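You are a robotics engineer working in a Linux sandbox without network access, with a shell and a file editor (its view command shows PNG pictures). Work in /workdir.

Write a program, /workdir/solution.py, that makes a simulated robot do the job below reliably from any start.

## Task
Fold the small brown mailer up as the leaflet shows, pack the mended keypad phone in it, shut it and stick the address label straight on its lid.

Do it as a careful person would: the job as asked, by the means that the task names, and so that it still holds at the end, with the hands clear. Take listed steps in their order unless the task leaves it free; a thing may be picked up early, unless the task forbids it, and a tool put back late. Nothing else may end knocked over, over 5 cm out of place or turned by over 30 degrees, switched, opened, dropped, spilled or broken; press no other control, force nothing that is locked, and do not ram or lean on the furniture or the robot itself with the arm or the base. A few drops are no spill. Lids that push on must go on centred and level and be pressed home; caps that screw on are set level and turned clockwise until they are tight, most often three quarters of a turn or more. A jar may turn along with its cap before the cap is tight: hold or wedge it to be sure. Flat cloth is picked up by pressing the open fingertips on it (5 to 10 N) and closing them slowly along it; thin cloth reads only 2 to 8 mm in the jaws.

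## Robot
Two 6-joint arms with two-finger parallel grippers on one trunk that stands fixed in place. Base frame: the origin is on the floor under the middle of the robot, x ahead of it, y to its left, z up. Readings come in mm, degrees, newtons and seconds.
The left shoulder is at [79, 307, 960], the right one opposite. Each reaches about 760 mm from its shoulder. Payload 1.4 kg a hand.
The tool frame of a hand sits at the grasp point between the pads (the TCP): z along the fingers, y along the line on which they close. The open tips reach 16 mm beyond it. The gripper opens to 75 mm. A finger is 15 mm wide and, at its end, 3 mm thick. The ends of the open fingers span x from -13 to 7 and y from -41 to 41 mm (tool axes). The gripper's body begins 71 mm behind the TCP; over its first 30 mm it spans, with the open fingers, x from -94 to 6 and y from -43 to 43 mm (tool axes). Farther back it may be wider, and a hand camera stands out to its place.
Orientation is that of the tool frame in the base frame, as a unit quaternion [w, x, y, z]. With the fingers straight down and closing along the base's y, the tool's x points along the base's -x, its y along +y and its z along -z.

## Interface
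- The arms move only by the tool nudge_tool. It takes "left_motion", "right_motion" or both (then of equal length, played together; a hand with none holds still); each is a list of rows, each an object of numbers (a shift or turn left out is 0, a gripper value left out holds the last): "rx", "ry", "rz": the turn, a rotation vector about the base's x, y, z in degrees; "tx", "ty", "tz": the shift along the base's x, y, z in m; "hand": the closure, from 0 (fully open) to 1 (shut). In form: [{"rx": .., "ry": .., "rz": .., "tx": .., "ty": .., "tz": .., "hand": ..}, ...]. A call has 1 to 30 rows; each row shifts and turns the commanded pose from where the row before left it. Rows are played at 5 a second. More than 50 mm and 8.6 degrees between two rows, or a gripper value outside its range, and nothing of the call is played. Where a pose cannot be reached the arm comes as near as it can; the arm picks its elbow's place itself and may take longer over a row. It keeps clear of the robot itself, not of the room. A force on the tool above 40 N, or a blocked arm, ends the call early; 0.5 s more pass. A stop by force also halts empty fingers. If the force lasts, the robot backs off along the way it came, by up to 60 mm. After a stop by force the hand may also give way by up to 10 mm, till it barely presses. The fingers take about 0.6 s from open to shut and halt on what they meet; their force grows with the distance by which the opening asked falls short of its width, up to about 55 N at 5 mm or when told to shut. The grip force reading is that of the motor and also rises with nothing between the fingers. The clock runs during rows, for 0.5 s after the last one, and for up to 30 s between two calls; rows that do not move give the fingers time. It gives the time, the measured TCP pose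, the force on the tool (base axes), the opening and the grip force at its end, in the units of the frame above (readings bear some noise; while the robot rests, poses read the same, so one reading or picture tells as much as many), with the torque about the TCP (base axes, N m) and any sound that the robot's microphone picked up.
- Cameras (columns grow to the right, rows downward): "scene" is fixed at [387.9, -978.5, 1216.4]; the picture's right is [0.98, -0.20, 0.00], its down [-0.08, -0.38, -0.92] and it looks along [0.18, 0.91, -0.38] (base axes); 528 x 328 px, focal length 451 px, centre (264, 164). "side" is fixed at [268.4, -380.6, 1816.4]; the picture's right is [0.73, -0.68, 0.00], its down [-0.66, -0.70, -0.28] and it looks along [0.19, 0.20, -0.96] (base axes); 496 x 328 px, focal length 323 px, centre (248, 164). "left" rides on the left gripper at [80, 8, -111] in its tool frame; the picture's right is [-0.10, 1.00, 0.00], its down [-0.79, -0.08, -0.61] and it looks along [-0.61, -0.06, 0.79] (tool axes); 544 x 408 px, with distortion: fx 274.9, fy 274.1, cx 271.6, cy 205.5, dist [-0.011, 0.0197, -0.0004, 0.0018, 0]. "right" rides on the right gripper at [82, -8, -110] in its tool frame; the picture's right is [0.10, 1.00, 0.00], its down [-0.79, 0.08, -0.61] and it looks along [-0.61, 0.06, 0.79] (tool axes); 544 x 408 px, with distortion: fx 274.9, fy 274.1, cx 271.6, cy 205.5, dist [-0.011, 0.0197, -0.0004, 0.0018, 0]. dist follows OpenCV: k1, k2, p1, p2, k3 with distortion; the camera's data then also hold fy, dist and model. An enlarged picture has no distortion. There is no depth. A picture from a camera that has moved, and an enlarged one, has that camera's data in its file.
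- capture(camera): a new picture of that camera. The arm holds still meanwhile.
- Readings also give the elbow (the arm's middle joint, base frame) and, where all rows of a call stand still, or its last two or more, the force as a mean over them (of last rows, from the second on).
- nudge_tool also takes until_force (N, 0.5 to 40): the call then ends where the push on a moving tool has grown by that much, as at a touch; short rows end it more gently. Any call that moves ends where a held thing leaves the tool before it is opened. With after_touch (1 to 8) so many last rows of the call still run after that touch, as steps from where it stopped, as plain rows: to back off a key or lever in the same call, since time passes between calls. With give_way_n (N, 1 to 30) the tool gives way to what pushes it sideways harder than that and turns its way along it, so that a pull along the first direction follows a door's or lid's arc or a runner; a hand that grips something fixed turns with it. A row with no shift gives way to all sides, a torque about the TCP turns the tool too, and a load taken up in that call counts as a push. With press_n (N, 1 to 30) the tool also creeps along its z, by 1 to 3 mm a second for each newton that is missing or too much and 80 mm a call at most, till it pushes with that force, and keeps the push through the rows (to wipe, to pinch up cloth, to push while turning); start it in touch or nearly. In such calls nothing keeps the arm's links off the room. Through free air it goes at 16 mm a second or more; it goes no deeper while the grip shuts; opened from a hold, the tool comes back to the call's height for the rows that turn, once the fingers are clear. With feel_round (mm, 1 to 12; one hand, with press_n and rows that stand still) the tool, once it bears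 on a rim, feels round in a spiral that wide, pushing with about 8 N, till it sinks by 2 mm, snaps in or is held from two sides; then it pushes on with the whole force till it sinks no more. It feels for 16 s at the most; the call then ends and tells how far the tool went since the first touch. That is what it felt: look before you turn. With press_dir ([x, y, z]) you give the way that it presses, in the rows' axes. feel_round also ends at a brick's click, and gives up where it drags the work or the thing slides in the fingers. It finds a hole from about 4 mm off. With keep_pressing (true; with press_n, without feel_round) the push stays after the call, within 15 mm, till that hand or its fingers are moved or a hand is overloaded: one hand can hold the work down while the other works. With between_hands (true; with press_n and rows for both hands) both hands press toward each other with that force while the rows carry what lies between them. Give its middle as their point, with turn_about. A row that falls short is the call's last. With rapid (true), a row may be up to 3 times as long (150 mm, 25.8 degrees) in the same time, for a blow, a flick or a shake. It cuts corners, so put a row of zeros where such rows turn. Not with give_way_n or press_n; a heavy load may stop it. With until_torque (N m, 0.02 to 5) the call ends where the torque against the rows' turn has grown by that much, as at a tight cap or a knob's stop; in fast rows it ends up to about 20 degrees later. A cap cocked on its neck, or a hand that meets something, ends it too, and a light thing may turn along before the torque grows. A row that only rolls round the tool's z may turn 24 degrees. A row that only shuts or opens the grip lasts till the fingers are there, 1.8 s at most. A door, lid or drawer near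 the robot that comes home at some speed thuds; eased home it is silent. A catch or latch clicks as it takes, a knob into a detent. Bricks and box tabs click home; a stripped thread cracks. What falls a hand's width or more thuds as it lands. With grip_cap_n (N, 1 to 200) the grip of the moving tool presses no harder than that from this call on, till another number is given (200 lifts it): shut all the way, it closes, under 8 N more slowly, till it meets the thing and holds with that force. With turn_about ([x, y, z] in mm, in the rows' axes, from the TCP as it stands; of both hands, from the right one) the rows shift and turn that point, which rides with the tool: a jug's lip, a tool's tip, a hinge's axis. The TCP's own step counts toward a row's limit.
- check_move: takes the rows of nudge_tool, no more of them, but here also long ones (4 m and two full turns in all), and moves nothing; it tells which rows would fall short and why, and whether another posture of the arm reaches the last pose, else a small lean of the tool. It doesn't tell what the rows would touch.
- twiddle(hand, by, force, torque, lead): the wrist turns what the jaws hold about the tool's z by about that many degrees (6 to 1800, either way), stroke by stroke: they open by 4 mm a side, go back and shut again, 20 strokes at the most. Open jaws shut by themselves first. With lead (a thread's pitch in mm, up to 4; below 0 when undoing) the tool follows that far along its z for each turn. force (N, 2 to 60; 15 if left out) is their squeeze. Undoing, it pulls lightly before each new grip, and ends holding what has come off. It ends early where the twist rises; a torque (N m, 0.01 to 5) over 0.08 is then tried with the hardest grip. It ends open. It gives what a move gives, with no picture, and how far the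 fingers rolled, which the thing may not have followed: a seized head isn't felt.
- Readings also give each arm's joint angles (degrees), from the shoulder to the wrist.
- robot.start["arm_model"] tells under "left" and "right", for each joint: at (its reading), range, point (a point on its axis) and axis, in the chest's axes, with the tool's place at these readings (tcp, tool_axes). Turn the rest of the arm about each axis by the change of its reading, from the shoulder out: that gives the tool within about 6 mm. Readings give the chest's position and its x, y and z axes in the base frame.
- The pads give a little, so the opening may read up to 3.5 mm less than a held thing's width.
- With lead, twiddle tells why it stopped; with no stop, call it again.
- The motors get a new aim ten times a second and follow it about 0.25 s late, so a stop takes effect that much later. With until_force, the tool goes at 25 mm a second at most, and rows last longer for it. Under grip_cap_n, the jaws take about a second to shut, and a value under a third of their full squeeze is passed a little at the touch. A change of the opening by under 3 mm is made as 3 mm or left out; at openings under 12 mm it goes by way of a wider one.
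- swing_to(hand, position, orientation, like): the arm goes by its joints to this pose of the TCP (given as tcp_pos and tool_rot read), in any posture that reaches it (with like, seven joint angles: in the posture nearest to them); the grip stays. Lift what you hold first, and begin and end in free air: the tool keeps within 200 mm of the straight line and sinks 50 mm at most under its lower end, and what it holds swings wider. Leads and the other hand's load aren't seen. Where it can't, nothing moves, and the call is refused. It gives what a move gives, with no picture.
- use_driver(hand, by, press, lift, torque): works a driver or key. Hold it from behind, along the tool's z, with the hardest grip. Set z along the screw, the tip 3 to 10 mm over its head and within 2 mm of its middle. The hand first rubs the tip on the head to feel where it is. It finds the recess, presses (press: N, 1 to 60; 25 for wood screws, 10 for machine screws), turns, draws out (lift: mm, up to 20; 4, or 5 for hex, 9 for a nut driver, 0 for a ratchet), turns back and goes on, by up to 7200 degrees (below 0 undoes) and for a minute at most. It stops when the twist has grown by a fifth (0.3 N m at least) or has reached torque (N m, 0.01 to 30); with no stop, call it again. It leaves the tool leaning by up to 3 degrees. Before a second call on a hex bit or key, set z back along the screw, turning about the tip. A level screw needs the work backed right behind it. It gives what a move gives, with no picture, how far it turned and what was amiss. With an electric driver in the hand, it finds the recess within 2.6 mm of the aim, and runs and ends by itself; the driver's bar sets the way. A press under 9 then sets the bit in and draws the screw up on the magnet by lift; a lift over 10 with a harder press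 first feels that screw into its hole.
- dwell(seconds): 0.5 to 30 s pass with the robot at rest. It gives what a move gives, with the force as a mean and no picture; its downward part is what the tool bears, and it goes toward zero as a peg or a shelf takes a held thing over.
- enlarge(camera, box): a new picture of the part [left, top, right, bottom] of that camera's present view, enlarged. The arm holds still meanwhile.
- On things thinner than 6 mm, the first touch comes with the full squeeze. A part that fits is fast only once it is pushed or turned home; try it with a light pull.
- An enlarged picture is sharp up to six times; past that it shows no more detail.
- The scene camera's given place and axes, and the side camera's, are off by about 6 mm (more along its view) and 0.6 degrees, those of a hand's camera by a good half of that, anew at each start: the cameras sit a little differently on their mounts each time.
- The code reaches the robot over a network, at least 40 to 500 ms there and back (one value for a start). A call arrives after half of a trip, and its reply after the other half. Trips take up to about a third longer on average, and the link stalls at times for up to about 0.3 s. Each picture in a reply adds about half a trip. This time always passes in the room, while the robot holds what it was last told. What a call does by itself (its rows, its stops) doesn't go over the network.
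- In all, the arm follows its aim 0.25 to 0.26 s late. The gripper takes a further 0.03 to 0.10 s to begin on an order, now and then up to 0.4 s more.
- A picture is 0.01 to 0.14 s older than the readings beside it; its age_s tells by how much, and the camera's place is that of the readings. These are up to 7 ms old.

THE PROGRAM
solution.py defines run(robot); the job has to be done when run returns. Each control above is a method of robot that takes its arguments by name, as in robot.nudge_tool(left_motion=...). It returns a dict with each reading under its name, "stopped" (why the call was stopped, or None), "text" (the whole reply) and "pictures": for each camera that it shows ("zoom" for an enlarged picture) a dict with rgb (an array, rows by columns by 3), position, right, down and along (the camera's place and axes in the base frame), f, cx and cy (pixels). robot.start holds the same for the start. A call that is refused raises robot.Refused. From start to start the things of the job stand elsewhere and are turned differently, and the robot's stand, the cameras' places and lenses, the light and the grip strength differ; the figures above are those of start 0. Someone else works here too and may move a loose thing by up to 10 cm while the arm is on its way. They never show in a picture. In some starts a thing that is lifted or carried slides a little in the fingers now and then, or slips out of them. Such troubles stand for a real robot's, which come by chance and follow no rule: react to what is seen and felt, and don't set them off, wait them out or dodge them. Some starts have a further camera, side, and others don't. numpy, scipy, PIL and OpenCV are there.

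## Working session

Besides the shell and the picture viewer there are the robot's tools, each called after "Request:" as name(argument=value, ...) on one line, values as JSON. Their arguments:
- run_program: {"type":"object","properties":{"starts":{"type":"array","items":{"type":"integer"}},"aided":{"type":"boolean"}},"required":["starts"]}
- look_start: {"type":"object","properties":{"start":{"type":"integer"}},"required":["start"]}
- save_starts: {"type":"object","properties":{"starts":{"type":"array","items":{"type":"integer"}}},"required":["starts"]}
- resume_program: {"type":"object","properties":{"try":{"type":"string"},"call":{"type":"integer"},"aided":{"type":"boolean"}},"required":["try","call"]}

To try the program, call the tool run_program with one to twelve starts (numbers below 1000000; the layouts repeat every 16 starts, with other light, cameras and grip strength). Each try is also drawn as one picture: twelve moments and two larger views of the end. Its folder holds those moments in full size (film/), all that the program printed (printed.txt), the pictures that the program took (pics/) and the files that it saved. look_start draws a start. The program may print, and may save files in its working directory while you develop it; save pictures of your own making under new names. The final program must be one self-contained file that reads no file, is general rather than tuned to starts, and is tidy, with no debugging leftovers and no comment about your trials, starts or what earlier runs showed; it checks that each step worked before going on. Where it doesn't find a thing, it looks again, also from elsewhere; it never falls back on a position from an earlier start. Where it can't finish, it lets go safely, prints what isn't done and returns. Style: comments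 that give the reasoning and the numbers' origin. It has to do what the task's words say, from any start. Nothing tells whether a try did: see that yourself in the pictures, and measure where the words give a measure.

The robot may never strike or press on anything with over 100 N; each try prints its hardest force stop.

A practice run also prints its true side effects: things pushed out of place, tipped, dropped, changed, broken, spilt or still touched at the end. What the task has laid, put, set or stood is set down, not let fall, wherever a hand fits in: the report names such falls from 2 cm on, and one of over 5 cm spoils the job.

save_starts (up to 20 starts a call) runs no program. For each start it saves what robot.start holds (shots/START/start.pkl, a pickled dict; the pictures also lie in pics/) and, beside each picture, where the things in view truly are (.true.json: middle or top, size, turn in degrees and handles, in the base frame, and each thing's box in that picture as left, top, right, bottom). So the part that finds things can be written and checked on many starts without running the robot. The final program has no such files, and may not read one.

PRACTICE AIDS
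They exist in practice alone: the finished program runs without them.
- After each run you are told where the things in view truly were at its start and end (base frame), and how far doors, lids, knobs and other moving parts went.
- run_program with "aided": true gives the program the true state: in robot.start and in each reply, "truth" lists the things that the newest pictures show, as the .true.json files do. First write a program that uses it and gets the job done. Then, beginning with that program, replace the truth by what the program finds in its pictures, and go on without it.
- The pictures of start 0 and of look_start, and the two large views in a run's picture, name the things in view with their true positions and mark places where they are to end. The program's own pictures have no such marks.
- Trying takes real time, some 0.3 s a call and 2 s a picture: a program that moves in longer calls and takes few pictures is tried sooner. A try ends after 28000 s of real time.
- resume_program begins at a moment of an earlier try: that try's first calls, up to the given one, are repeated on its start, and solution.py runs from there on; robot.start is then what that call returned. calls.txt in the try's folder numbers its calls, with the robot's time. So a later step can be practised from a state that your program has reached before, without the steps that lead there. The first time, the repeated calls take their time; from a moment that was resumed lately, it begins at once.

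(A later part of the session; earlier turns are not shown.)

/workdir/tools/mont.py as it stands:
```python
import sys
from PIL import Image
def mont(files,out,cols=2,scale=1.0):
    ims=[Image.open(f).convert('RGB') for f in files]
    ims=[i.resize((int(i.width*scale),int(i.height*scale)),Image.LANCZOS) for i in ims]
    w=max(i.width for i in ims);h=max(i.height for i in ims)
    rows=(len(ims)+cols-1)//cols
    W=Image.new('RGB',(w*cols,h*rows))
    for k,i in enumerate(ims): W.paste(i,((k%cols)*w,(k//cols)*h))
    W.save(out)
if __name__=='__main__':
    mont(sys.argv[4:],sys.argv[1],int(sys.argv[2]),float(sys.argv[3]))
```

```bash
cd /workdir; head -58 runs/004_start0/printed.txt | cut -c1-220; ls runs/004_start0/pics/*.png; python3 tools/mont.py view/a.png 3 1.2 $(ls runs/004_start0/pics/*zoom.png) $(ls runs/004_start0/pics/*right.png | tail -3)
```

```text
/workdir/runs/004_start0 True
t: 2.2
left_tcp_pos: [299.1, 403.9, 1004.8]
left_tool_rot: [-0.004, -0.005, 1.0, 0.002]
left_ft_force: [0.2, 0.3, -0.1]
left_ft_torque: [-0.04, -0.02, -0.01]
left_width: 74.9
left_grip_force: 0.1
left_joint angles: [-20.1, 7.1, 0.0, 91.5, 81.8, 90.3, -19.4]
left_elbow: [109.0, 318.0, 1222.1]
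right_tcp_pos: [293.8, -302.0, 952.6]
right_tool_rot: [-0.006, -0.014, 1.0, 0.003]
right_ft_force: [-1.5, -0.3, -1.2]
right_ft_torque: [-0.05, 0.04, 0.06]
right_width: 74.9
right_grip_force: 0.0
right_joint angles: [-0.4, 2.3, 0.0, 108.6, 69.8, 89.6, -1.9]
right_elbow: [91.0, -299.9, 1223.9]
right joints allow a turn about the tool's z of: [120.0, -120.0]
chest position: [-0.0, -0.1, 959.9]
chest axes: [[1.0, 0.0, 0.0], [0.0, 1.0, 0.0], [0.0, 0.0, 1.0]]
['stopped', 'text', 't', 'left_tcp_pos', 'left_tool_rot', 'left_ft_force', 'left_ft_torque', 'left_width', 'left_grip_force', 'left_joint angles', 'left_elbow', 'right_tcp_pos', 'right_tool_rot', 'right_ft_force', 'right
right n 8 real 0.98 t 2.2 cmd [ 300. -300.  950.] err [-6.2 -2.   2.6] [0.3 0.7 1.6] F [-1.5, -0.3, -1.2] q [-0.4, 2.3, 0.0, 108.6, 69.8, 89.6, -1.9] None 74.9
right n 1 real 0.34 t 2.9 cmd [ 300. -300.  950.] err [-5.3  0.1  2.3] [0.3 0.5 0.1] F [-3.2, -1.1, -0.5] q [-0.2, 2.3, 0.0, 108.6, 69.6, 89.6, -0.3] None 74.9
right n 1 real 0.34 t 3.7 cmd [ 300. -300.  950.] err [-5.2  0.1  2.3] [0.3 0.5 0.1] F [-3.4, -1.0, 0.2] q [-0.2, 2.3, 0.0, 108.6, 69.6, 89.6, -0.3] None 74.9
right n 1 real 0.34 t 4.4 cmd [ 300. -300.  950.] err [-5.2  0.2  2.3] [0.3 0.5 0.1] F [-2.6, -1.1, -0.2] q [-0.2, 2.3, 0.0, 108.6, 69.6, 89.6, -0.3] None 74.9
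right n 1 real 0.36 t 5.2 cmd [ 302. -300.  950.] err [-7.2 -0.1  1.6] [0.3 0.7 0.1] F [-5.4, -0.7, -1.8] q [-0.2, 2.6, 0.0, 108.6, 69.6, 89.6, -0.3] None 74.9
right n 1 real 0.44 t 5.9 cmd [ 304. -300.  950.] err [-9.1  0.2  0.6] [0.5 0.9 0.1] F [-4.4, -0.8, -1.4] q [-0.2, 2.8, 0.0, 108.6, 69.6, 89.6, -0.3] None 74.9
right n 1 real 0.35 t 6.7 cmd [ 306. -300.  950.] err [-9.2  0.1  0.6] [0.5 1.  0.1] F [-5.6, -0.4, -1.3] q [-0.2, 3.3, 0.0, 108.1, 69.6, 89.6, -0.3] None 74.9
right n 1 real 0.36 t 7.5 cmd [ 308. -300.  950.] err [-9.2  0.   0.3] [0.5 1.  0.1] F [-4.8, -0.8, -2.7] q [-0.2, 3.7, 0.0, 107.8, 69.6, 89.6, -0.3] None 74.9
right n 1 real 0.37 t 8.2 cmd [ 310. -300.  950.] err [-9.4  0.2 -0.3] [0.5 1.  0.1] F [-5.7, -0.7, -2.1] q [-0.2, 4.1, 0.0, 107.4, 69.6, 89.6, -0.3] None 74.9
right n 1 real 0.35 t 9.0 cmd [ 312. -300.  950.] err [-8.7  0.1 -0.1] [0.5 1.  0.1] F [-5.5, -0.5, -2.6] q [-0.2, 4.7, 0.0, 106.8, 69.5, 89.6, -0.3] None 74.9
right n 1 real 0.36 t 9.7 cmd [ 312. -300.  948.] err [-7.3  0.1  1. ] [0.5 0.9 0.1] F [-5.2, -0.2, -1.2] q [-0.2, 4.9, 0.0, 106.8, 69.3, 89.6, -0.3] None 74.9
right n 1 real 0.35 t 10.5 cmd [ 312. -300.  946.] err [-5.3  0.1  2.7] [0.5 0.3 0.1] F [-3.2, -0.5, 0.0] q [-0.2, 4.9, 0.0, 106.8, 68.7, 89.6, -0.3] None 74.9
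right n 1 real 0.46 t 11.2 cmd [ 312. -300.  944.] err [-3.1 -0.2  4.2] [ 0.3 -0.2  0.1] F [-0.5, -0.1, 1.3] q [-0.2, 4.9, 0.0, 106.8, 68.2, 89.6, -0.3] None 74.9
right n 1 real 0.36 t 12.0 cmd [ 312. -300.  942.] err [-0.9  0.1  5.7] [ 0.3 -0.6  0.1] F [-0.6, -1.1, 3.2] q [-0.2, 4.9, 0.0, 106.8, 67.7, 89.6, -0.3] None 74.9
right n 1 real 0.38 t 12.7 cmd [ 312. -300.  940.] err [0.6 0.  6.6] [ 0.3 -0.9  0.1] F [-0.3, -1.6, 2.1] q [-0.2, 5.0, 0.0, 106.8, 67.3, 89.6, -0.3] None 74.9
right n 1 real 0.37 t 13.5 cmd [ 312. -300.  938.] err [-0.2  0.   6.4] [ 0.5 -0.7  0.1] F [-0.1, -1.0, 3.1] q [-0.2, 5.1, 0.0, 107.3, 66.9, 89.6, -0.3] None 74.9
right n 1 real 0.35 t 14.2 cmd [ 312. -300.  940.] err [0.1 0.2 4.3] [ 0.5 -0.8  0.1] F [-0.8, -0.3, 1.2] q [-0.2, 5.1, 0.0, 107.3, 66.9, 89.6, -0.3] None 74.9
right n 1 real 0.36 t 15.0 cmd [ 312. -300.  942.] err [0.  0.  2.3] [ 0.5 -0.7  0.1] F [-0.8, 0.2, 0.4] q [-0.2, 5.1, 0.0, 107.3, 66.9, 89.6, -0.3] None 74.9
right n 1 real 0.37 t 15.8 cmd [ 312. -300.  944.] err [-0.1  0.2  0.3] [ 0.5 -0.7  0.1] F [-3.8, -1.2, -1.4] q [-0.2, 5.1, 0.0, 107.3, 66.9, 89.6, -0.3] None 74.9
right n 1 real 0.44 t 16.5 cmd [ 312. -300.  946.] err [-1.1 -0.1 -1.4] [ 0.3 -0.5  0.1] F [-4.1, -0.5, -1.6] q [-0.2, 5.1, 0.0, 107.2, 67.2, 89.6, -0.3] None 74.9
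right n 1 real 0.36 t 17.3 cmd [ 312. -300.  948.] err [-3.3  0.3 -2.8] [0.5 0.  0.1] F [-4.0, -0.6, -1.6] q [-0.2, 5.1, 0.0, 107.2, 67.7, 89.6, -0.3] None 74.9
right n 1 real 0.35 t 18.0 cmd [ 312. -300.  950.] err [-2.6  0.2 -2.6] [0.5 0.  0.1] F [-4.1, 0.0, -1.5] q [-0.2, 5.1, 0.0, 106.7, 68.2, 89.6, -0.3] None 74.9
right n 7 real 0.88 t 20.0 cmd [ 400. -110.  950.] err [ 3.9 -1.5  1. ] [ 1.4 -1.5  1.3] F [-5.0, -2.8, -2.6] q [25.8, 35.1, 0.0, 64.9, 78.1, 89.3, 24.6] None 0.0
cap 0.47618579864501953 taken
right n 4 real 0.65 t 21.4 cmd [ 400. -110.  850.] err [-2.8 -2.7 10. ] [0.3 0.7 0.5] F [-0.1, -0.6, 1.7] q [26.0, 38.4, 0.0, 80.9, 61.3, 89.4, 25.6] None 0.0
right n 2 real 0.47 t 22.4 cmd [ 400. -110.  790.] err [-2.4 -1.5 11.3] [0.3 0.9 0.2] F [1.6, -1.3, 1.6] q [26.1, 43.5, 0.0, 86.2, 50.9, 89.4, 25.7] None 0.0
right n 4 real 0.69 t 23.9 cmd [ 400. -200.  850.] err [ 5.   3.2 -5.6] [ 0.5 -0.4 -0.6] F [5.9, 1.0, -0.9] q [13.5, 33.1, 0.0, 93.1, 53.3, 89.6, 25.1] None 0.0
right n 1 real 0.40 t 24.7 cmd [ 400. -200.  850.] err [ 2.2  1.1 -4.9] [ 0.4  0.3 -0.7] F [6.0, 2.0, -1.0] q [13.3, 33.0, 0.0, 93.2, 54.0, 89.6, 25.0] None 0.0
right n 1 real 0.78 t 26.4 cmd [ 400. -200.  850.] err [ 2.4  1.8 -5.2] [ 0.4  0.3 -0.7] F [-0.1, -0.4, -0.5] q [13.4, 33.1, 0.0, 93.1, 53.9, 89.6, 25.0] None 74.9
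right n 1 real 0.38 t 27.1 cmd [ 400. -200.  850.] err [ 2.4  1.8 -5.2] [ 0.4  0.3 -0.7] F [0.8, 0.3, 0.2] q [13.4, 33.1, 0.0, 93.1, 53.9, 89.6, 25.0] None 74.9
right n 7 real 1.00 t 29.1 cmd [ 400. -200.  850.] err [-2.8 -2.1 -4.6] [ 0.2  0.8 -2.8] F [-2.3, -0.9, -1.2] q [17.7, 33.0, 0.0, 93.1, 54.6, 89.6, -13.5] None 0.0
right n 1 real 0.45 t 29.9 cmd [ 400. -200.  850.] err [-2.  -2.7 -4.2] [ 0.1  0.8 -1.3] F [-2.0, -1.5, -0.9] q [17.7, 33.0, 0.0, 93.1, 54.6, 89.6, -15.0] None 0.0
right n 1 real 0.55 t 31.1 cmd [ 400. -200.  850.] err [-1.8 -2.8 -4.1] [ 0.1  0.9 -1. ] F [-1.4, -1.8, -1.6] q [17.7, 33.0, 0.0, 93.1, 54.7, 89.6, -15.2] None 74.9
right n 1 real 0.36 t 31.9 cmd [ 400. -200.  850.] err [-1.8 -2.7 -4.1] [ 0.1  0.9 -1. ] F [-2.0, -0.4, -1.2] q [17.7, 33.0, 0.0, 93.1, 54.7, 89.6, -15.2] None 74.9
right n 7 real 0.91 t 33.9 cmd [ 400. -200.  850.] err [-3.3 -1.7 -5.5] [-0.3  1.8 -2.9] F [6.4, 2.5, -0.4] q [21.9, 30.1, 0.0, 98.0, 53.6, 89.6, -54.2] None 0.0
right n 1 real 0.34 t 34.7 cmd [ 400. -200.  850.] err [-2.3 -1.9 -5.4] [-0.3  1.7 -1.1] F [5.9, 2.1, -0.1] q [21.9, 30.0, 0.0, 98.2, 53.5, 89.6, -56.0] None 0.0
runs/004_start0/pics/000_left.png
runs/004_start0/pics/000_right.png
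runs/004_start0/pics/000_scene.png
runs/004_start0/pics/000_side.png
runs/004_start0/pics/027_right.png
runs/004_start0/pics/030_right.png
runs/004_start0/pics/032_right.png
runs/004_start0/pics/033_scene.png
runs/004_start0/pics/036_zoom.png
runs/004_start0/pics/039_zoom.png
runs/004_start0/pics/043_zoom.png
runs/004_start0/pics/046_zoom.png
runs/004_start0/pics/050_zoom.png
runs/004_start0/pics/053_zoom.png
```

View /workdir/view/a.png

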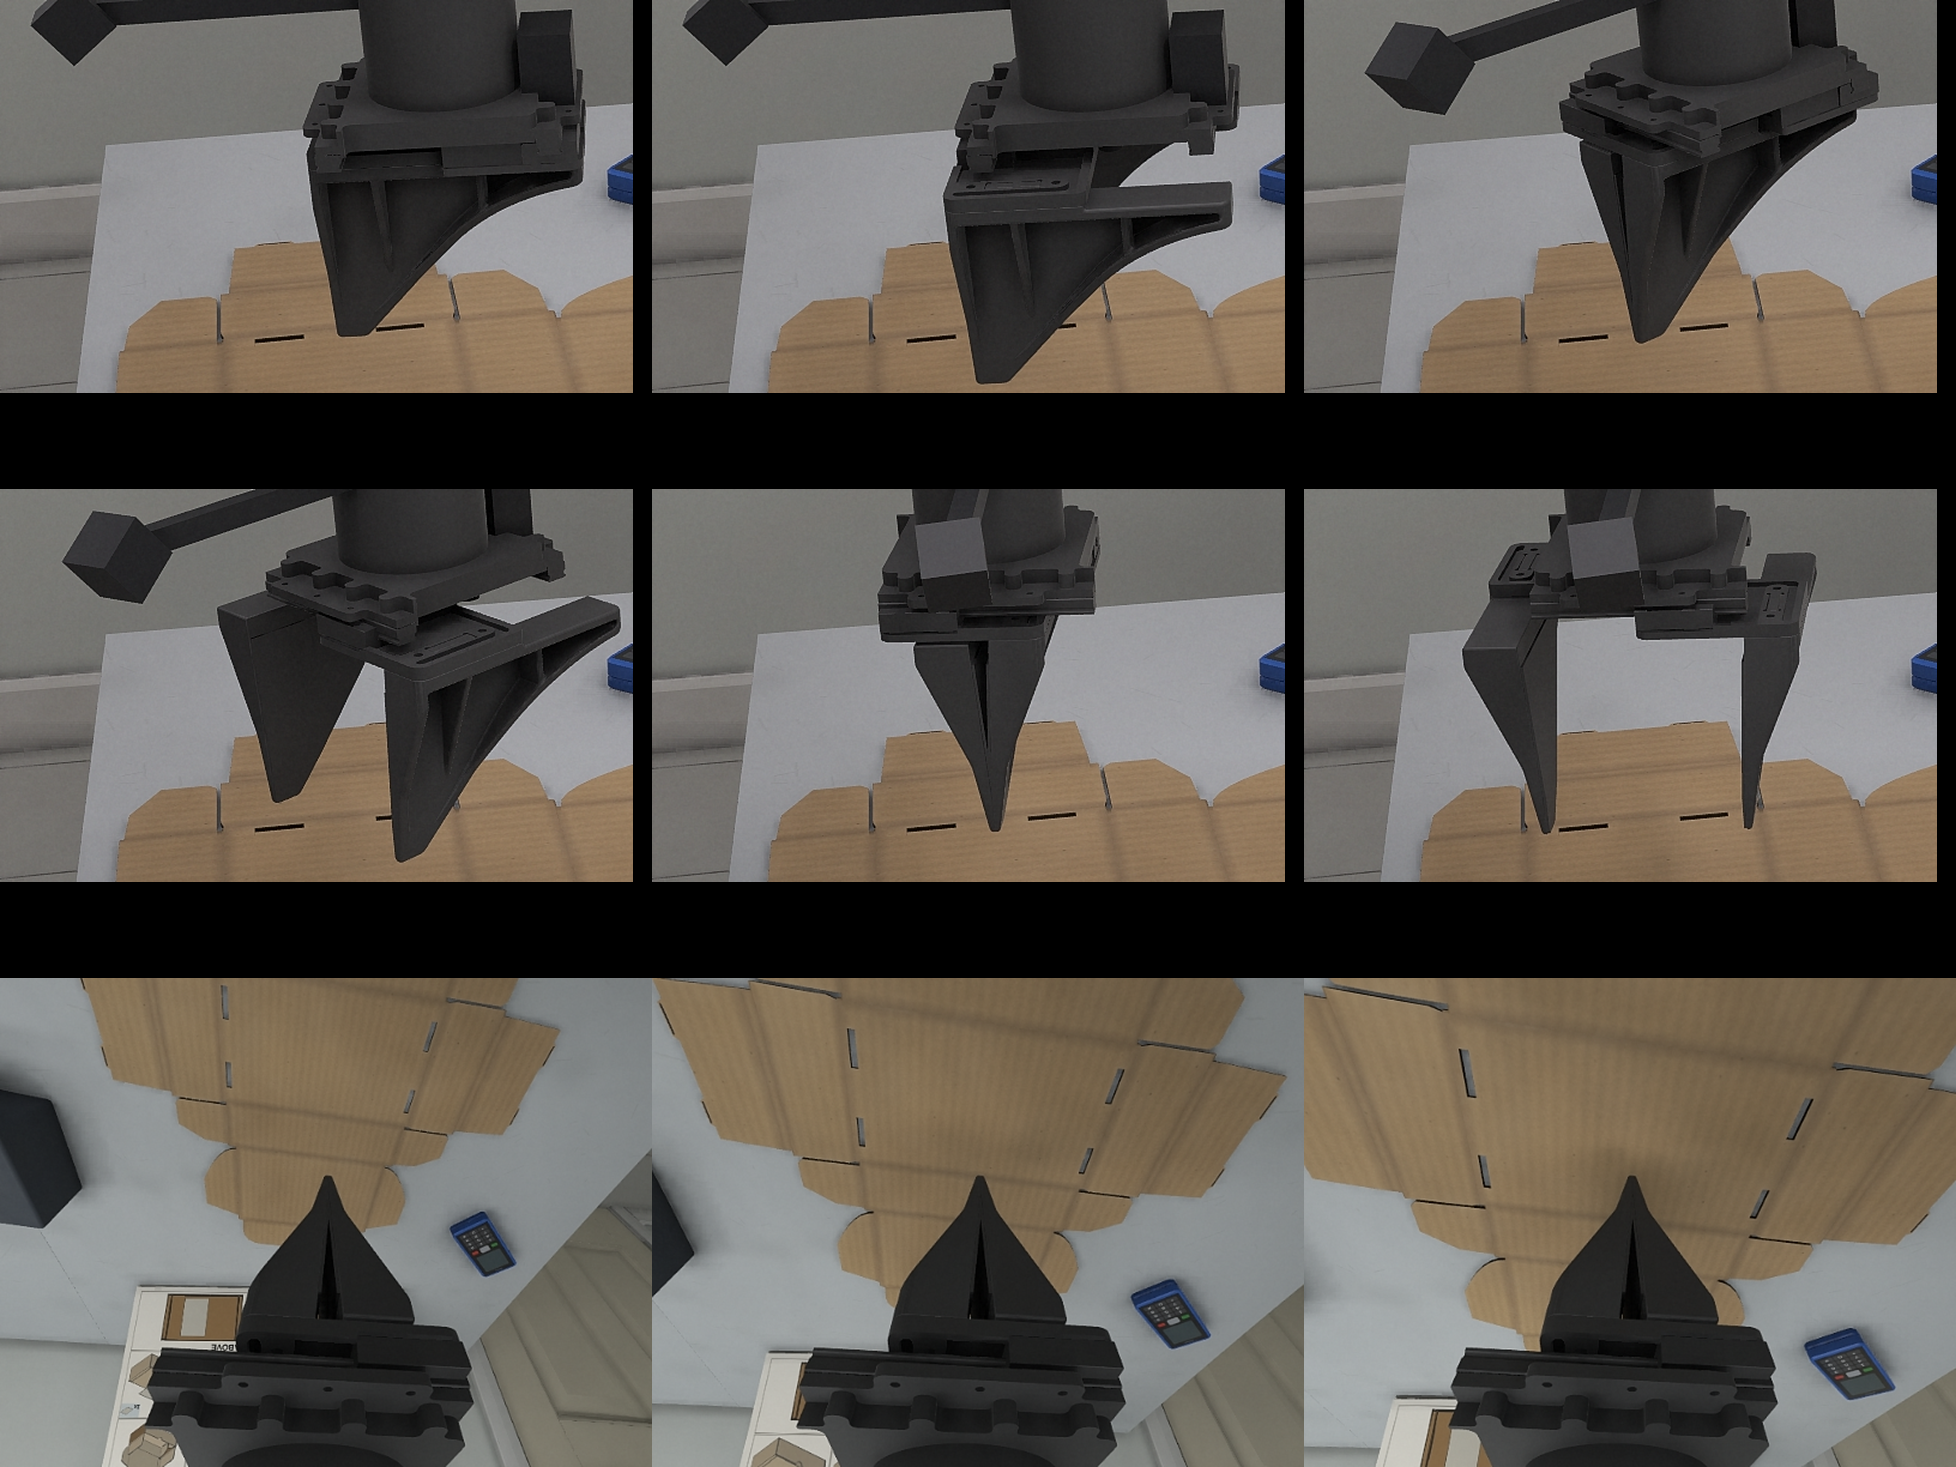

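```bash
cd /workdir; cat > dev/base.py <<'E'
import numpy as np, cv2, time, pickle
from scipy.spatial.transform import Rotation as Rot
np.set_printoptions(precision=1,suppress=True,linewidth=200)
HANDS=('left','right')
def rot(axis,deg):
    a=np.asarray(axis,float); return cv2.Rodrigues(a/np.linalg.norm(a)*np.radians(deg))[0]
def rv2R(v): return cv2.Rodrigues(np.asarray(v,float))[0]
def R2rv(R): return Rot.from_matrix(R).as_rotvec()
def pose(R=None,p=(0,0,0)):
    T=np.eye(4); T[:3,3]=p
    if R is not None: T[:3,:3]=R
    return T
def inv(T): return pose(T[:3,:3].T,-T[:3,:3].T@T[:3,3])
def app(T,P): return np.asarray(P,float)@T[:3,:3].T+T[:3,3]
def q2R(q): return Rot.from_quat([q[1],q[2],q[3],q[0]]).as_matrix()
def read_pose(r,h): return pose(q2R(r[h+'_tool_rot']),r[h+'_tcp_pos'])
def diff(A,B): return np.r_[A[:3,3]-B[:3,3],R2rv(A[:3,:3]@B[:3,:3].T)]
def pd(d): return np.r_[d[:3],np.degrees(d[3:])]
DOWN=np.diag([-1.,1,-1])
IDX=[0,1,3,4,5,6]
class Kin:
    def __init__(s,m):
        s.at=np.radians(m['at'])[IDX]; s.lim=np.radians(m['range'])[IDX]
        s.pt=np.array(m['point'])[IDX]+[0,0,960]; s.ax=np.array(m['axis'])[IDX]; s.ax/=np.linalg.norm(s.ax,axis=1)[:,None]
        s.T0=pose(Rot.from_matrix(np.array(m['tool_axes']).T).as_matrix(),np.array(m['tcp'])+[0,0,960])
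    def chain(s,q):
        R=np.eye(3);p=np.zeros(3);pts=np.empty((6,3));axs=np.empty((6,3));Ts=[]
        for i in range(6):
            pts[i]=R@s.pt[i]+p;axs[i]=R@s.ax[i]
            R=R@rv2R(s.ax[i]*(q[i]-s.at[i])); p=pts[i]-R@s.pt[i]; Ts.append(pose(R,p))
        return Ts[-1]@s.T0,pts,axs,Ts
    def fk(s,q): return s.chain(q)[0]
    def jac(s,q):
        T,pts,axs,_=s.chain(q); return T,np.vstack([np.cross(axs,T[:3,3]-pts).T,axs.T])
    def ik(s,T,q,iters=40,clip=True):
        W=np.array([1,1,1,200,200,200.]); q=np.array(q,float)
        for _ in range(iters):
            Tq,J=s.jac(q); e=diff(T,Tq)*W
            if np.abs(e).max()<0.01: break
            J=J*W[:,None]; dq=np.linalg.solve(J.T@J+np.eye(6)*10,J.T@e)
            q=q+dq*min(1,0.4/np.abs(dq).max())
            if clip: q=np.clip(q,s.lim[:,0],s.lim[:,1])
        return q,np.linalg.norm(diff(T,s.fk(q))*W)
def read_q(r,h): return np.radians(r[h+'_joint angles'])[IDX]
def tool(z,x=None,y=None):
    z=np.array(z,float); z/=np.linalg.norm(z)
    if x is not None:
        x=np.array(x,float); x-=z*(x@z); x/=np.linalg.norm(x); y=np.cross(z,x)
    else:
        y=np.array(y,float); y-=z*(y@z); y/=np.linalg.norm(y); x=np.cross(y,z)
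    return np.stack([x,y,z],1)
def campose(c): return pose(Rot.from_matrix(np.stack([c['right'],c['down'],c['along']],1)).as_matrix(),c['position'])
def project(c,T,P):
    d=app(inv(T),P); x=d[...,0]/d[...,2]; y=d[...,1]/d[...,2]
    if 'dist' in c:
        k1,k2,p1,p2,k3=c['dist']; r2=np.minimum(x*x+y*y,3); k=1+k1*r2+k2*r2*r2+k3*r2**3
        x,y=x*k+2*p1*x*y+p2*(r2+2*x*x), y*k+p1*(r2+2*y*y)+2*p2*x*y
    return np.stack([c['f']*x+c['cx'],c.get('fy',c['f'])*y+c['cy']],-1),d[...,2]
E
cat > solution.py <<'E'
import sys; sys.path.insert(0,'/workdir/dev')
from base import *
def run(robot):
    st=robot.start
    K={h:Kin(st['arm_model'][h]) for h in HANDS}
    cmd={h:read_pose(st,h) for h in HANDS}; qc={h:read_q(st,h) for h in HANDS}
    log=[]
    def go(h,T,hand=None,step=35,**kw):
        d=diff(T,cmd[h]); n=int(max(1,np.ceil(np.linalg.norm(d[:3])/step),np.ceil(np.degrees(np.linalg.norm(d[3:]))/7)))
        row=dict(zip(('tx','ty','tz','rx','ry','rz'),[float(x) for x in list(d[:3]/n/1000)+list(np.degrees(d[3:])/n)]))
        if hand is not None: row['hand']=hand
        r=robot.nudge_tool(**{h+'_motion':[row]*n+[{'tx':0}]*3},**kw)
        cmd[h]=T; qc[h]=K[h].ik(T,read_q(r,h))[0]
        return r
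    m=[t for t in st['truth'] if t['name']=='small brown mailer'][0]; c=np.array(m['centre'])
    rng=np.random.default_rng(1)
    for h,sg in (('left',1),('right',-1)): go(h,pose(DOWN,[250,sg*450,1000]),hand=1)
    for h,sg in (('left',1),('right',-1)):
        n=0
        while n<30:
            az=rng.uniform(-30,110)*-sg; tilt=rng.uniform(-15,45); side=rng.uniform(-30,30)
            R=rot([0,0,1],az)@rot([0,1,0],-tilt)@rot([1,0,0],side)@DOWN
            cam=R@np.array([80,0,-111.]); al=R@np.array([-0.45,0,0.89])
            zc=rng.uniform(930,1050); tgt=c+[rng.uniform(-30,50),rng.uniform(-50,50),0]
            p=tgt-al*(zc-742)/-al[2]-cam
            if p[2]<850 or p[0]<180 or p[0]>520 or p[1]*sg>330: continue
            T=pose(R,p); q,e=K[h].ik(T,qc[h])
            if e>1 or np.min(np.minimum(q-K[h].lim[:,0],K[h].lim[:,1]-q))<0.15: continue
            if np.degrees(np.linalg.norm(R2rv(R@cmd[h][:3,:3].T)))>90: continue
            r=go(h,T); pic=robot.capture(camera=h)['pictures'][h]; n+=1
            log.append(dict(h=h,r={k:v for k,v in r.items() if k not in('pictures','text')},pic=pic,cmd=T,qc=qc[h]))
            print(h,pd(diff(read_pose(r,h),T)),np.degrees(read_q(r,h)-qc[h]),pd(diff(read_pose(r,h),K[h].fk(read_q(r,h)))),r['stopped'])
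        go(h,pose(cmd[h][:3,:3],cmd[h][:3,3]+[0,0,50]))
        go(h,pose(DOWN,[250,sg*450,1000]),hand=1)
    pickle.dump(dict(start={k:v for k,v in st.items()},log=log),open('log.pkl','wb'))
E
```

```text
(no output)
```

Request:
run_program(starts=[10,14,13], aided=true)

```text
start 10: the program ran to its end; ended at 182 s after 126 calls; force stops 0; side effects: none; picture: runs/005_start10/film.png
truly, at the start (base frame, mm): small brown mailer middle [401.0, 29.0, 741.0], turned -82.0 degrees; mended keypad phone middle [525.0, 246.0, 748.0], turned -43.0 degrees; small brown mailer inside top [405.0, 29.0, 743.0], turned -82.0 degrees; address label middle [524.0, -251.0, 815.0], turned -97.0 degrees; small brown mailer left inner wall middle [376.0, 199.0, 741.0], turned to 0.0 degrees (shut 90.0, open 0.0); small brown mailer left wall top middle [380.0, 172.0, 741.0], turned to 0.0 degrees (shut 90.0, open 0.0); label feeder middle [562.0, -256.0, 777.0], turned -97.0 degrees; small brown mailer left front ear middle [309.0, 130.0, 741.0], turned to -0.0 degrees (shut 90.0, open 0.0); small brown mailer left outer wall middle [384.0, 145.0, 741.0], turned to 0.0 degrees (shut 90.0, open 0.0); small brown mailer right inner wall middle [425.0, -141.0, 741.0], turned to 0.0 degrees (shut 90.0, open 0.0); small brown mailer right front ear middle [341.0, -94.0, 741.0], turned to -0.0 degrees (shut 90.0, open 0.0); small brown mailer right wall top middle [421.0, -115.0, 741.0], turned to 0.0 degrees (shut 90.0, open 0.0); small brown mailer left back ear middle [461.0, 151.0, 741.0], turned to 0.0 degrees (shut 90.0, open 0.0)
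truly, at the end (base frame, mm): small brown mailer middle [401.0, 29.0, 741.0], turned -82.0 degrees; mended keypad phone middle [525.0, 246.0, 748.0], turned -43.0 degrees; small brown mailer inside top [405.0, 29.0, 743.0], turned -82.0 degrees; address label middle [524.0, -251.0, 815.0], turned -97.0 degrees; small brown mailer left inner wall middle [376.0, 199.0, 741.0], turned to 0.0 degrees (shut 90.0, open 0.0); small brown mailer left wall top middle [380.0, 172.0, 741.0], turned to 0.0 degrees (shut 90.0, open 0.0); small brown mailer left front ear middle [309.0, 130.0, 741.0], turned to -0.0 degrees (shut 90.0, open 0.0); small brown mailer left outer wall middle [384.0, 145.0, 741.0], turned to 0.0 degrees (shut 90.0, open 0.0); label feeder middle [562.0, -256.0, 777.0], turned -97.0 degrees; small brown mailer right inner wall middle [425.0, -141.0, 741.0], turned to 0.0 degrees (shut 90.0, open 0.0); small brown mailer left back ear middle [461.0, 151.0, 741.0], turned to 0.0 degrees (shut 90.0, open 0.0); small brown mailer right front ear middle [341.0, -94.0, 741.0], turned to -0.0 degrees (shut 90.0, open 0.0)
truly, parts that move: small brown mailer left inner wall turns from 90 (shut) to 0 (open) degrees: 0 at the start, 0 to 0 on the way, 0 at the end; small brown mailer left wall top turns from 90 (shut) to 0 (open) degrees: 0 at the start, 0 to 0 on the way, 0 at the end; small brown mailer left front ear turns from 90 (shut) to 0 (open) degrees: -0 at the start, -0 to -0 on the way, -0 at the end; small brown mailer left outer wall turns from 90 (shut) to 0 (open) degrees: 0 at the start, 0 to 0 on the way, 0 at the end; small brown mailer right inner wall turns from 90 (shut) to 0 (open) degrees: 0 at the start, 0 to 0 on the way, 0 at the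 end; small brown mailer right front ear turns from 90 (shut) to 0 (open) degrees: -0 at the start, -0 to -0 on the way, -0 at the end; small brown mailer right wall top turns from 90 (shut) to 0 (open) degrees: 0 at the start, 0 to 0 on the way, 0 at the end; small brown mailer left back ear turns from 90 (shut) to 0 (open) degrees: 0 at the start, 0 to 0 on the way, 0 at the end
] [-0.  -0.1 -0.3 -0.   0.1 -0.1] None
right [ 1.  -2.4  3.6 -0.7 -1.1 -0.7] [-0.  -1.3  1.1 -0.9  1.   0.8] [-0.1  0.1 -0.2 -0.1  0.   0. ] None
right [ 0.4 -0.9 -7.6 -0.2  1.3  0.3] [-0.2  1.6 -0.6  0.4 -0.3 -0.6] [-0.3 -0.1 -0.  -0.   0.1  0. ] None
right [-0.1  0.6 -0.9 -0.7  1.   0.7] [-0.3  1.1 -1.1  1.1 -0.9 -0.7] [ 0.1  0.1 -0.1 -0.  -0.   0. ] None
right [-2.1 -0.4  1.2  1.   0.2 -0.7] [-0.  -1.   1.2 -0.7 -0.6  0.8] [ 0.3 -0.2 -0.1 -0.1 -0.1 -0. ] None
right [-1.3 -2.3  4.4 -0.2 -1.1 -0.6] [ 0.2 -1.6  1.5 -0.7  1.   0.8] [-0.4 -0.1 -0.1 -0.   0.1  0. ] None
right [-1.9 -3.2  0.5 -1.2 -0.4 -0.6] [-0.2 -1.2  1.3 -1.1  1.   0.9] [ 0.2  0.1  0.1 -0.  -0.   0.1] None
right [-7.6 -3.5  3.2  0.   0.7  0.6] [ 0.  -1.2  1.1  0.9 -0.6 -0.5] [ 0.2 -0.1  0.1 -0.1 -0.  -0.1] None
right [-1.8 -0.7  3.3  0.7 -0.2 -1.1] [-0.2 -1.4  1.5 -0.8 -0.4  0.9] [ 0.1  0.1  0.1  0.1  0.  -0. ] None
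right [ 1.2  0.   9.2 -0.2 -1.4  0.5] [ 0.3 -1.2 -0.4  0.6  0.9 -0.4] [-0.1 -0.2  0.   0.1  0.  -0.1] None
right [ 1.6 -1.8 -0.  -1.2  0.2 -0.6] [ 0.3  0.4 -0.8  0.7  1.3  0.5] [-0.1 -0.4 -0.3 -0.   0.  -0. ] None
right [-1.9 -1.   3.4  0.5 -0.3  0.3] [-0.  -1.   0.9 -0.4 -0.3 -0.4] [ 0.1  0.1 -0.1 -0.  -0.  -0.1] None
right [-3.2  1.3 -4.6 -0.6  1.4 -0.1] [ 0.3  1.2 -0.7  1.  -0.3  0.5] [ 0.6 -0.2  0.2 -0.  -0.1  0. ] None
right [ 0.4 -1.6 -5.4 -0.7  1.   0.6] [-0.4  1.1 -0.5  0.4 -0.8 -0.9] [ 0.2 -0.   0.   0.   0.  -0.1] None
right [ 5.4  2.9 -0.6 -0.2 -1.1  0.3] [ 0.   0.9 -0.9 -0.5  0.8 -0.6] [ 0.2 -0.1  0.1  0.1 -0.   0. ] None
right [-2.2 -0.6  2.6  0.8  0.4  0.5] [-0.1 -1.1  1.  -0.7 -0.9 -0.5] [ 0.1 -0.3 -0.6 -0.1  0.1 -0.1] None
right [-0.4 -0.2  2.5  1.1  0.6 -1. ] [-0.4 -0.7  0.4 -0.2 -1.   0.5] [-0.   0.3  0.2  0.  -0.   0. ] None
right [ 1.4 -0.  -2.8 -1.2  0.2 -0.7] [ 0.2  1.1 -0.9  0.8  0.8  0.7] [ 0.2  0.1 -0.2 -0.   0.1  0. ] None
right [-0.3  2.4  9.   1.3  0.5 -0.4] [-0.3 -1.  -0.9  1.3 -0.9  0.5] [-0.2  0.6  0.4  0.  -0.   0.1] None
right [-1.6 -2.7  1.8  0.5  0.8  0.4] [-0.2 -1.2  1.3 -0.6 -0.9 -0.8] [ 0.2 -0.2 -0.1  0.   0.  -0.1] None
right [ 8.   3.6 -0.8 -0.4 -0.9 -0.7] [ 0.3  1.3 -1.2 -0.8  1.   0.7] [-0.1  0.3  0.2 -0.  -0.1  0. ] None
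right [-2.4  1.5  3.2  0.4  0.4  0.7] [ 0.2 -0.4 -0.3  0.3 -0.6 -0.4] [ 0.3  0.1  0.3  0.  -0.  -0. ] None
right [-7.2 -3.1  1.2  0.1  1.3 -0.1] [ 0.2 -1.   0.7  1.1 -1.   0.6] [ 0.1  0.2 -0.2  0.1  0.   0.1] None
right [ 2.6 -4.1  3.5  0.1 -0.3  0.3] [-0.5 -1.   0.8 -0.3  0.2 -0.9] [ 0.1  0.1  0.5  0.  -0.1  0. ] None

start 14: the program ran to its end; ended at 200 s after 126 calls; force stops 0; side effects: none; picture: runs/005_start14/film.png
truly, at the start (base frame, mm): small brown mailer middle [373.0, -74.0, 741.0], turned -81.0 degrees; mended keypad phone middle [382.0, 185.0, 748.0], turned -24.0 degrees; small brown mailer inside top [377.0, -73.0, 743.0], turned -81.0 degrees; address label middle [375.0, -426.0, 815.0], turned -77.0 degrees; small brown mailer left front ear middle [279.0, 25.0, 741.0], turned to -0.0 degrees (shut 90.0, open 0.0); small brown mailer left outer wall middle [354.0, 42.0, 741.0], turned to -0.0 degrees (shut 90.0, open 0.0); small brown mailer left wall top middle [350.0, 69.0, 741.0], turned to 0.0 degrees (shut 90.0, open 0.0); small brown mailer left inner wall middle [345.0, 95.0, 741.0], turned to 0.0 degrees (shut 90.0, open 0.0); small brown mailer front wall middle [297.0, -87.0, 741.0], turned to 0.0 degrees (shut 90.0, open 0.0); small brown mailer right front ear middle [316.0, -198.0, 741.0], turned to -0.0 degrees (shut 90.0, open 0.0); small brown mailer left back ear middle [430.0, 50.0, 741.0], turned to 0.0 degrees (shut 90.0, open 0.0); small brown mailer right outer wall middle [393.0, -190.0, 741.0], turned to -0.0 degrees (shut 90.0, open 0.0); small brown mailer right wall top middle [397.0, -217.0, 741.0], turned to 0.0 degrees (shut 90.0, open 0.0); small brown mailer right inner wall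 middle [402.0, -243.0, 741.0], turned to 0.0 degrees (shut 90.0, open 0.0); small brown mailer back wall middle [451.0, -61.0, 741.0], turned to -0.0 degrees (shut 90.0, open 0.0); small brown mailer right back ear middle [468.0, -173.0, 741.0], turned to 0.0 degrees (shut 90.0, open 0.0)
truly, at the end (base frame, mm): small brown mailer middle [373.0, -74.0, 741.0], turned -81.0 degrees; mended keypad phone middle [382.0, 185.0, 748.0], turned -24.0 degrees; small brown mailer inside top [377.0, -73.0, 743.0], turned -81.0 degrees; address label middle [375.0, -426.0, 815.0], turned -77.0 degrees; label feeder middle [412.0, -417.0, 777.0], turned -77.0 degrees; small brown mailer right inner wall middle [402.0, -243.0, 741.0], turned to 0.0 degrees (shut 90.0, open 0.0); small brown mailer right front ear middle [316.0, -198.0, 741.0], turned to -0.0 degrees (shut 90.0, open 0.0); small brown mailer right wall top middle [397.0, -217.0, 741.0], turned to 0.0 degrees (shut 90.0, open 0.0); small brown mailer right outer wall middle [393.0, -190.0, 741.0], turned to -0.0 degrees (shut 90.0, open 0.0); small brown mailer right back ear middle [468.0, -173.0, 741.0], turned to 0.0 degrees (shut 90.0, open 0.0); small brown mailer left inner wall middle [345.0, 95.0, 741.0], turned to 0.0 degrees (shut 90.0, open 0.0)
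truly, parts that move: small brown mailer left front ear turns from 90 (shut) to 0 (open) degrees: -0 at the start, -0 to -0 on the way, -0 at the end; small brown mailer left outer wall turns from 90 (shut) to 0 (open) degrees: -0 at the start, -0 to -0 on the way, -0 at the end; small brown mailer left wall top turns from 90 (shut) to 0 (open) degrees: 0 at the start, 0 to 0 on the way, 0 at the end; small brown mailer left inner wall turns from 90 (shut) to 0 (open) degrees: 0 at the start, 0 to 0 on the way, 0 at the end; small brown mailer front wall turns from 90 (shut) to 0 (open) degrees: 0 at the start, 0 to 0 on the way, 0 at the end; small brown mailer right front ear turns from 90 (shut) to 0 (open) degrees: -0 at the start, -0 to -0 on the way, -0 at the end; small brown mailer left back ear turns from 90 (shut) to 0 (open) degrees: 0 at the start, 0 to 0 on the way, 0 at the end; small brown mailer right outer wall turns from 90 (shut) to 0 (open) degrees: -0 at the start, -0 to -0 on the way, -0 at the end
] [ 0.4 -0.   0.  -0.   0.  -0.1] None
right [-4.6 -2.7  3.7  0.7  0.4  0.3] [ 0.  -1.7  1.6 -0.4 -0.7 -0.3] [ 0.1 -0.  -0.3 -0.   0.   0. ] None
right [-0.9 -1.   0.8 -0.3 -0.8 -0.7] [ 0.2 -0.9  0.9 -0.6  0.6  0.8] [ 0.3 -0.3  0.  -0.  -0.1 -0.1] None
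right [-2.5 -0.7 -1.2  0.5  0.6  0.3] [-0.2 -0.4  0.8 -0.3 -0.7 -0.4] [-0.2  0.  -0.2  0.   0.1  0.1] None
right [ 0.7  0.   8.  -0.4 -0.8 -0.7] [ 0.2 -1.3 -0.3  0.8  0.6  0.9] [ 0.1 -0.3 -0.5 -0.1 -0.   0. ] None
right [ 4.4 -0.9  1.  -0.8  0.  -0.6] [ 0.4  0.4 -0.8 -0.3  0.9  1.1] [ 0.3  0.  -0.   0.  -0.   0.1] None
right [-2.8 -2.6  2.8  1.  -0.4  0.1] [-0.4 -1.5  1.4 -0.6 -0.8 -0.5] [ 0.1 -0.2 -0.3 -0.   0.  -0.1] None
right [-2.8  2.3 -1.3 -0.8  1.3 -0.4] [ 0.7  1.  -1.   1.3  0.4  1.1] [-0.  -0.1 -0.  -0.   0.   0.1] None
right [ 0.1  0.8 -0.1 -0.1  0.6  0.4] [-0.2  0.5 -0.7  0.6 -0.6 -0.3] [ 0.2 -0.1 -0.1  0.  -0.   0. ] None
right [ 3.   3.4  2.9  0.1 -1.   0.5] [ 0.5  0.4 -0.8 -0.2  0.6 -0.4] [ 0.5  0.   0.1  0.1 -0.1 -0.1] None
right [-1.6 -1.6  1.   0.7  0.6  0.1] [-0.2 -1.1  1.3 -1.  -0.8 -0.4] [-0.2  0.1  0.  -0.1 -0.   0.1] None
right [-1.8  0.9 -2.  -0.7 -0.1 -0.5] [ 0.7  0.7 -0.4  0.6  0.7  1.2] [-0.3 -0.1  0.1  0.   0.   0.1] None
right [ 2.8  5.3  7.5  2.4 -0.3 -1.2] [-0.5 -1.2 -0.7 -0.1 -0.8  0.7] [-0.1 -0.2  0.1 -0.1  0.   0. ] None
right [-0.5  2.7  1.4 -0.5  0.3 -0.7] [ 0.6  0.7 -1.1  0.9  0.5  1.3] [-0.2 -0.1 -0.3 -0.  -0.1  0. ] None
right [-0.6  3.3  6.7  1.4  0.7 -0.7] [-0.3 -0.8 -1.3  1.7 -1.1  1. ] [ 0.1  0.3 -0.5  0.   0.   0.1] None
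right [-1.9 -0.5  3.4  0.3 -0.9 -0.6] [ 0.3 -1.   0.6 -0.2  0.5  1. ] [ 0.  -0.3  0.  -0.1  0.  -0.1] None
right [ 1.1  0.8 -0.9 -0.6  1.3  0.3] [-0.5  0.9 -1.   0.6 -1.  -1. ] [ 0.   0.1  0.2 -0.   0.1 -0.1] None
right [-2.8  0.  -0.9 -0.4  0.1 -0.9] [ 0.3 -0.8  0.7 -0.2  0.6  1.1] [ 0.1 -0.1 -0.3 -0.   0.  -0.1] None
right [-1.7 -2.   2.8  0.1  0.9  0.1] [-0.4 -0.6 -0.3  1.3 -0.9 -0.4] [ 0.2 -0.3  0.   0.  -0.  -0.1] None
right [-1.2 -4.2 -0.3  0.3  0.1  0.2] [-0.3 -1.2  1.4 -0.6 -0.2 -0.6] [ 0.1  0.1  0.4  0.  -0.  -0.1] None
right [-0.3  1.4  0.9 -0.4  0.5 -0.5] [ 0.2  0.7 -0.9  1.   0.1  0.7] [ 0.2  0.3  0.2  0.1  0.  -0. ] None
right [-4.1  0.7 -2.3 -0.3  0.1 -0.4] [ 0.6 -0.6  1.2 -0.7  0.6  0.9] [ 0.3  0.1  0.2  0.1  0.  -0. ] None
right [-1.9  0.8 -0.2 -0.5 -0.2 -0.4] [ 0.5 -0.6  0.7 -0.5  0.5  1.1] [ 0.  -0.2 -0.1  0.  -0.1  0.1] None
right [-1.4  3.5  6.5  0.7  0.4  0.6] [ 0.3 -0.6 -1.   1.4 -0.8 -0.1] [ 0.7  0.   0.1  0.1 -0.  -0. ] None

start 13: the program ran to its end; ended at 185 s after 126 calls; force stops 0; side effects: none; picture: runs/005_start13/film.png
truly, at the start (base frame, mm): small brown mailer middle [326.0, -14.0, 741.0], turned -102.0 degrees; mended keypad phone middle [455.0, 284.0, 748.0], turned 11.0 degrees; small brown mailer inside top [329.0, -15.0, 743.0], turned -102.0 degrees; address label middle [474.0, -252.0, 815.0], turned -106.0 degrees; small brown mailer left inner wall middle [361.0, 154.0, 741.0], turned to 0.0 degrees (shut 90.0, open 0.0); small brown mailer right back ear middle [377.0, -141.0, 741.0], turned to 0.0 degrees (shut 90.0, open 0.0); small brown mailer left wall top middle [355.0, 128.0, 741.0], turned to 0.0 degrees (shut 90.0, open 0.0); small brown mailer right wall top middle [296.0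, -156.0, 741.0], turned to 0.0 degrees (shut 90.0, open 0.0); small brown mailer right inner wall middle [290.0, -182.0, 741.0], turned to 0.0 degrees (shut 90.0, open 0.0); small brown mailer right outer wall middle [301.0, -129.0, 741.0], turned to 0.0 degrees (shut 90.0, open 0.0); small brown mailer left outer wall middle [350.0, 101.0, 741.0], turned to -0.0 degrees (shut 90.0, open 0.0); small brown mailer left front ear middle [274.0, 113.0, 741.0], turned to -0.0 degrees (shut 90.0, open 0.0); small brown mailer right lid wing middle [458.0, -143.0, 741.0], turned to 0.0 degrees (shut 90.0, open 0.0); small brown mailer left back ear middle [424.0, 81.0, 741.0], turned to 0.0 degrees (shut 90.0, open 0.0); label feeder middle [510.0, -262.0, 777.0], turned -106.0 degrees; small brown mailer right front ear middle [227.0, -109.0, 741.0], turned to -0.0 degrees (shut 90.0, open 0.0)
truly, at the end (base frame, mm): small brown mailer middle [326.0, -14.0, 741.0], turned -102.0 degrees; mended keypad phone middle [455.0, 284.0, 748.0], turned 11.0 degrees; small brown mailer inside top [329.0, -15.0, 743.0], turned -102.0 degrees; address label middle [474.0, -252.0, 815.0], turned -106.0 degrees; small brown mailer right inner wall middle [290.0, -182.0, 741.0], turned to 0.0 degrees (shut 90.0, open 0.0); small brown mailer right wall top middle [296.0, -156.0, 741.0], turned to 0.0 degrees (shut 90.0, open 0.0); label feeder middle [510.0, -262.0, 777.0], turned -106.0 degrees; small brown mailer right outer wall middle [301.0, -129.0, 741.0], turned to 0.0 degrees (shut 90.0, open 0.0); small brown mailer left inner wall middle [361.0, 154.0, 741.0], turned to 0.0 degrees (shut 90.0, open 0.0); small brown mailer right back ear middle [377.0, -141.0, 741.0],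 turned to 0.0 degrees (shut 90.0, open 0.0); small brown mailer right front ear middle [227.0, -109.0, 741.0], turned to -0.0 degrees (shut 90.0, open 0.0); small brown mailer left front ear middle [274.0, 113.0, 741.0], turned to -0.0 degrees (shut 90.0, open 0.0); small brown mailer left wall top middle [355.0, 128.0, 741.0], turned to 0.0 degrees (shut 90.0, open 0.0); small brown mailer right lid wing middle [458.0, -143.0, 741.0], turned to 0.0 degrees (shut 90.0, open 0.0); small brown mailer left outer wall middle [350.0, 101.0, 741.0], turned to -0.0 degrees (shut 90.0, open 0.0)
truly, parts that move: small brown mailer left inner wall turns from 90 (shut) to 0 (open) degrees: 0 at the start, 0 to 0 on the way, 0 at the end; small brown mailer right back ear turns from 90 (shut) to 0 (open) degrees: 0 at the start, 0 to 0 on the way, 0 at the end; small brown mailer left wall top turns from 90 (shut) to 0 (open) degrees: 0 at the start, 0 to 0 on the way, 0 at the end; small brown mailer right wall top turns from 90 (shut) to 0 (open) degrees: 0 at the start, 0 to 0 on the way, 0 at the end; small brown mailer right inner wall turns from 90 (shut) to 0 (open) degrees: 0 at the start, 0 to 0 on the way, 0 at the end; small brown mailer right outer wall turns from 90 (shut) to 0 (open) degrees: 0 at the start, 0 to 0 on the way, 0 at the end; small brown mailer left outer wall turns from 90 (shut) to 0 (open) degrees: -0 at the start, -0 to -0 on the way, -0 at the end; small brown mailer left front ear turns from 90 (shut) to 0 (open) degrees: -0 at the start, -0 to -0 on the way, -0 at the end
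] [-0.2  0.  -0.2  0.   0.  -0.1] None
right [-6.7 -2.7  3.4  0.5  0.4  0.4] [ 0.1 -1.8  2.1 -0.3 -0.6 -0.4] [-0.   0.  -0.1  0.   0.1 -0.1] None
right [ 0.9 -0.7 -4.6 -0.9 -0.2  0.9] [ 0.3  0.8 -0.3 -0.2  1.  -0.5] [-0.4  0.1  0.  -0.   0.  -0. ] None
right [-3.3  0.7  4.5  0.9 -0.2 -0.7] [ 0.  -1.8  2.3 -1.3 -0.7  0.7] [ 0.1 -0.   0.3 -0.  -0.1  0. ] None
right [-4.2 -1.7 -8.5 -0.4  1.2 -0.9] [-0.   1.   0.3 -0.1 -0.9  0.9] [ 0.   0.1  0.1 -0.  -0.  -0. ] None
right [-3.2  0.8 -4.1 -0.9  0.9  0.2] [ 0.3  1.2 -0.6  0.7 -0.4  0.3] [-0.1  0.2 -0.1  0.   0.1  0. ] None
right [-3.9 -1.8 -0.4 -0.1 -1.1 -0.6] [ 0.6 -1.5  2.  -1.4  1.   1.2] [-0.1 -0.3 -0.2 -0.   0.1  0. ] None
right [-2.9 -2.1 -4.2 -1.4  0.   0.3] [ 0.5  0.3  0.2  0.4  1.2 -0. ] [-0.3 -0.  -0.3  0.1 -0.1  0. ] None
right [-3.8 -0.7  2.8  0.8  0.5  0.3] [ 0.2 -1.3  1.3 -0.6 -0.8 -0.2] [ 0.6 -0.1 -0.2 -0.1 -0.  -0. ] None
right [-1.5 -1.5 -6.9 -1.2  0.1 -0.8] [ 0.3  0.3  1.2 -1.   1.   1. ] [-0.4 -0.2 -0.1 -0.   0.1  0. ] None
right [-4.4 -0.4  0.1  0.7 -0.2  0.2] [ 0.4 -1.5  1.8 -1.1 -0.3  0.1] [ 0.2 -0.1 -0.2 -0.   0.1 -0.1] None
right [-0.4 -0.7  1.3 -1.1 -0.7 -0.6] [ 0.5 -0.5  0.   0.2  1.5  0.9] [-0.2 -0.1  0.   0.   0.  -0. ] None
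right [ 4.5  0.8  0.7 -1.  -1.1 -0.7] [ 0.9 -0.3 -0.2 -1.2  1.5  1.4] [-0.3 -0.  -0.3 -0.1  0.1  0. ] None
right [-3.9 -2.   0.2  0.8 -0.1  0.1] [-0.1 -1.3  1.7 -1.1 -0.6 -0.2] [-0.6 -0.  -0.5 -0.1  0.1 -0.1] None
right [-3.5  1.6 -2.  -0.4  1.1 -0.3] [ 0.5  0.8 -0.5  0.8 -0.1  0.8] [ 0.  -0.1  0.2  0.1 -0.  -0.1] None
right [-1.9  0.5 -3.2 -0.1  0.6  0.2] [ 0.1  0.5  0.2 -0.2 -0.4  0.1] [-0.1  0.4  0.3  0.  -0.   0.1] None
right [ 4.   3.8  2.2  0.4 -1.4 -0.4] [ 0.4  0.2 -0.4 -0.8  1.3  0.3] [-0.1  0.  -0.2  0.  -0.   0. ] None
right [-4.4 -2.3 -0.5  0.6  0.5  0.2] [ 0.2 -0.9  1.3 -0.6 -0.6  0.3] [-0.2  0.   0.1  0.1  0.   0.1] None
right [-1.8  1.3 -1.  -1.  -0.1 -0.4] [ 0.9  0.6 -0.5  0.7  1.   1.1] [ 0.1  0.4  0.   0.   0.  -0. ] None
right [-3.2 -0.1  2.   0.7  0.8 -0.5] [ 0.  -0.6 -0.2  0.9 -0.8  0.8] [-0.   0.3 -0.2  0.1 -0.  -0. ] None
right [-2.1  1.   2.7  0.6 -1.1 -0.3] [ 0.5 -1.   0.8 -0.7  0.5  0.8] [ 0.   0.   0.2 -0.1 -0.1 -0.1] None
right [-3.1  3.1 -4.7 -0.3  1.1  0. ] [ 0.2  1.3 -0.7  0.1 -1.   0. ] [-0.1 -0.1  0.3  0.  -0.1 -0. ] None
right [ 4.1  2.6  1.4 -0.1 -1.3 -0.7] [ 0.7 -0.2 -0.1 -1.   1.1  1.1] [ 0.1 -0.  -0.   0.   0.1 -0. ] None
right [-5.9 -6.1 -1.9 -0.1  1.2 -0.1] [-0.  -1.1  1.4  0.4 -1.   0.2] [-0.2  0.  -0.4  0.  -0.  -0. ] None
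```

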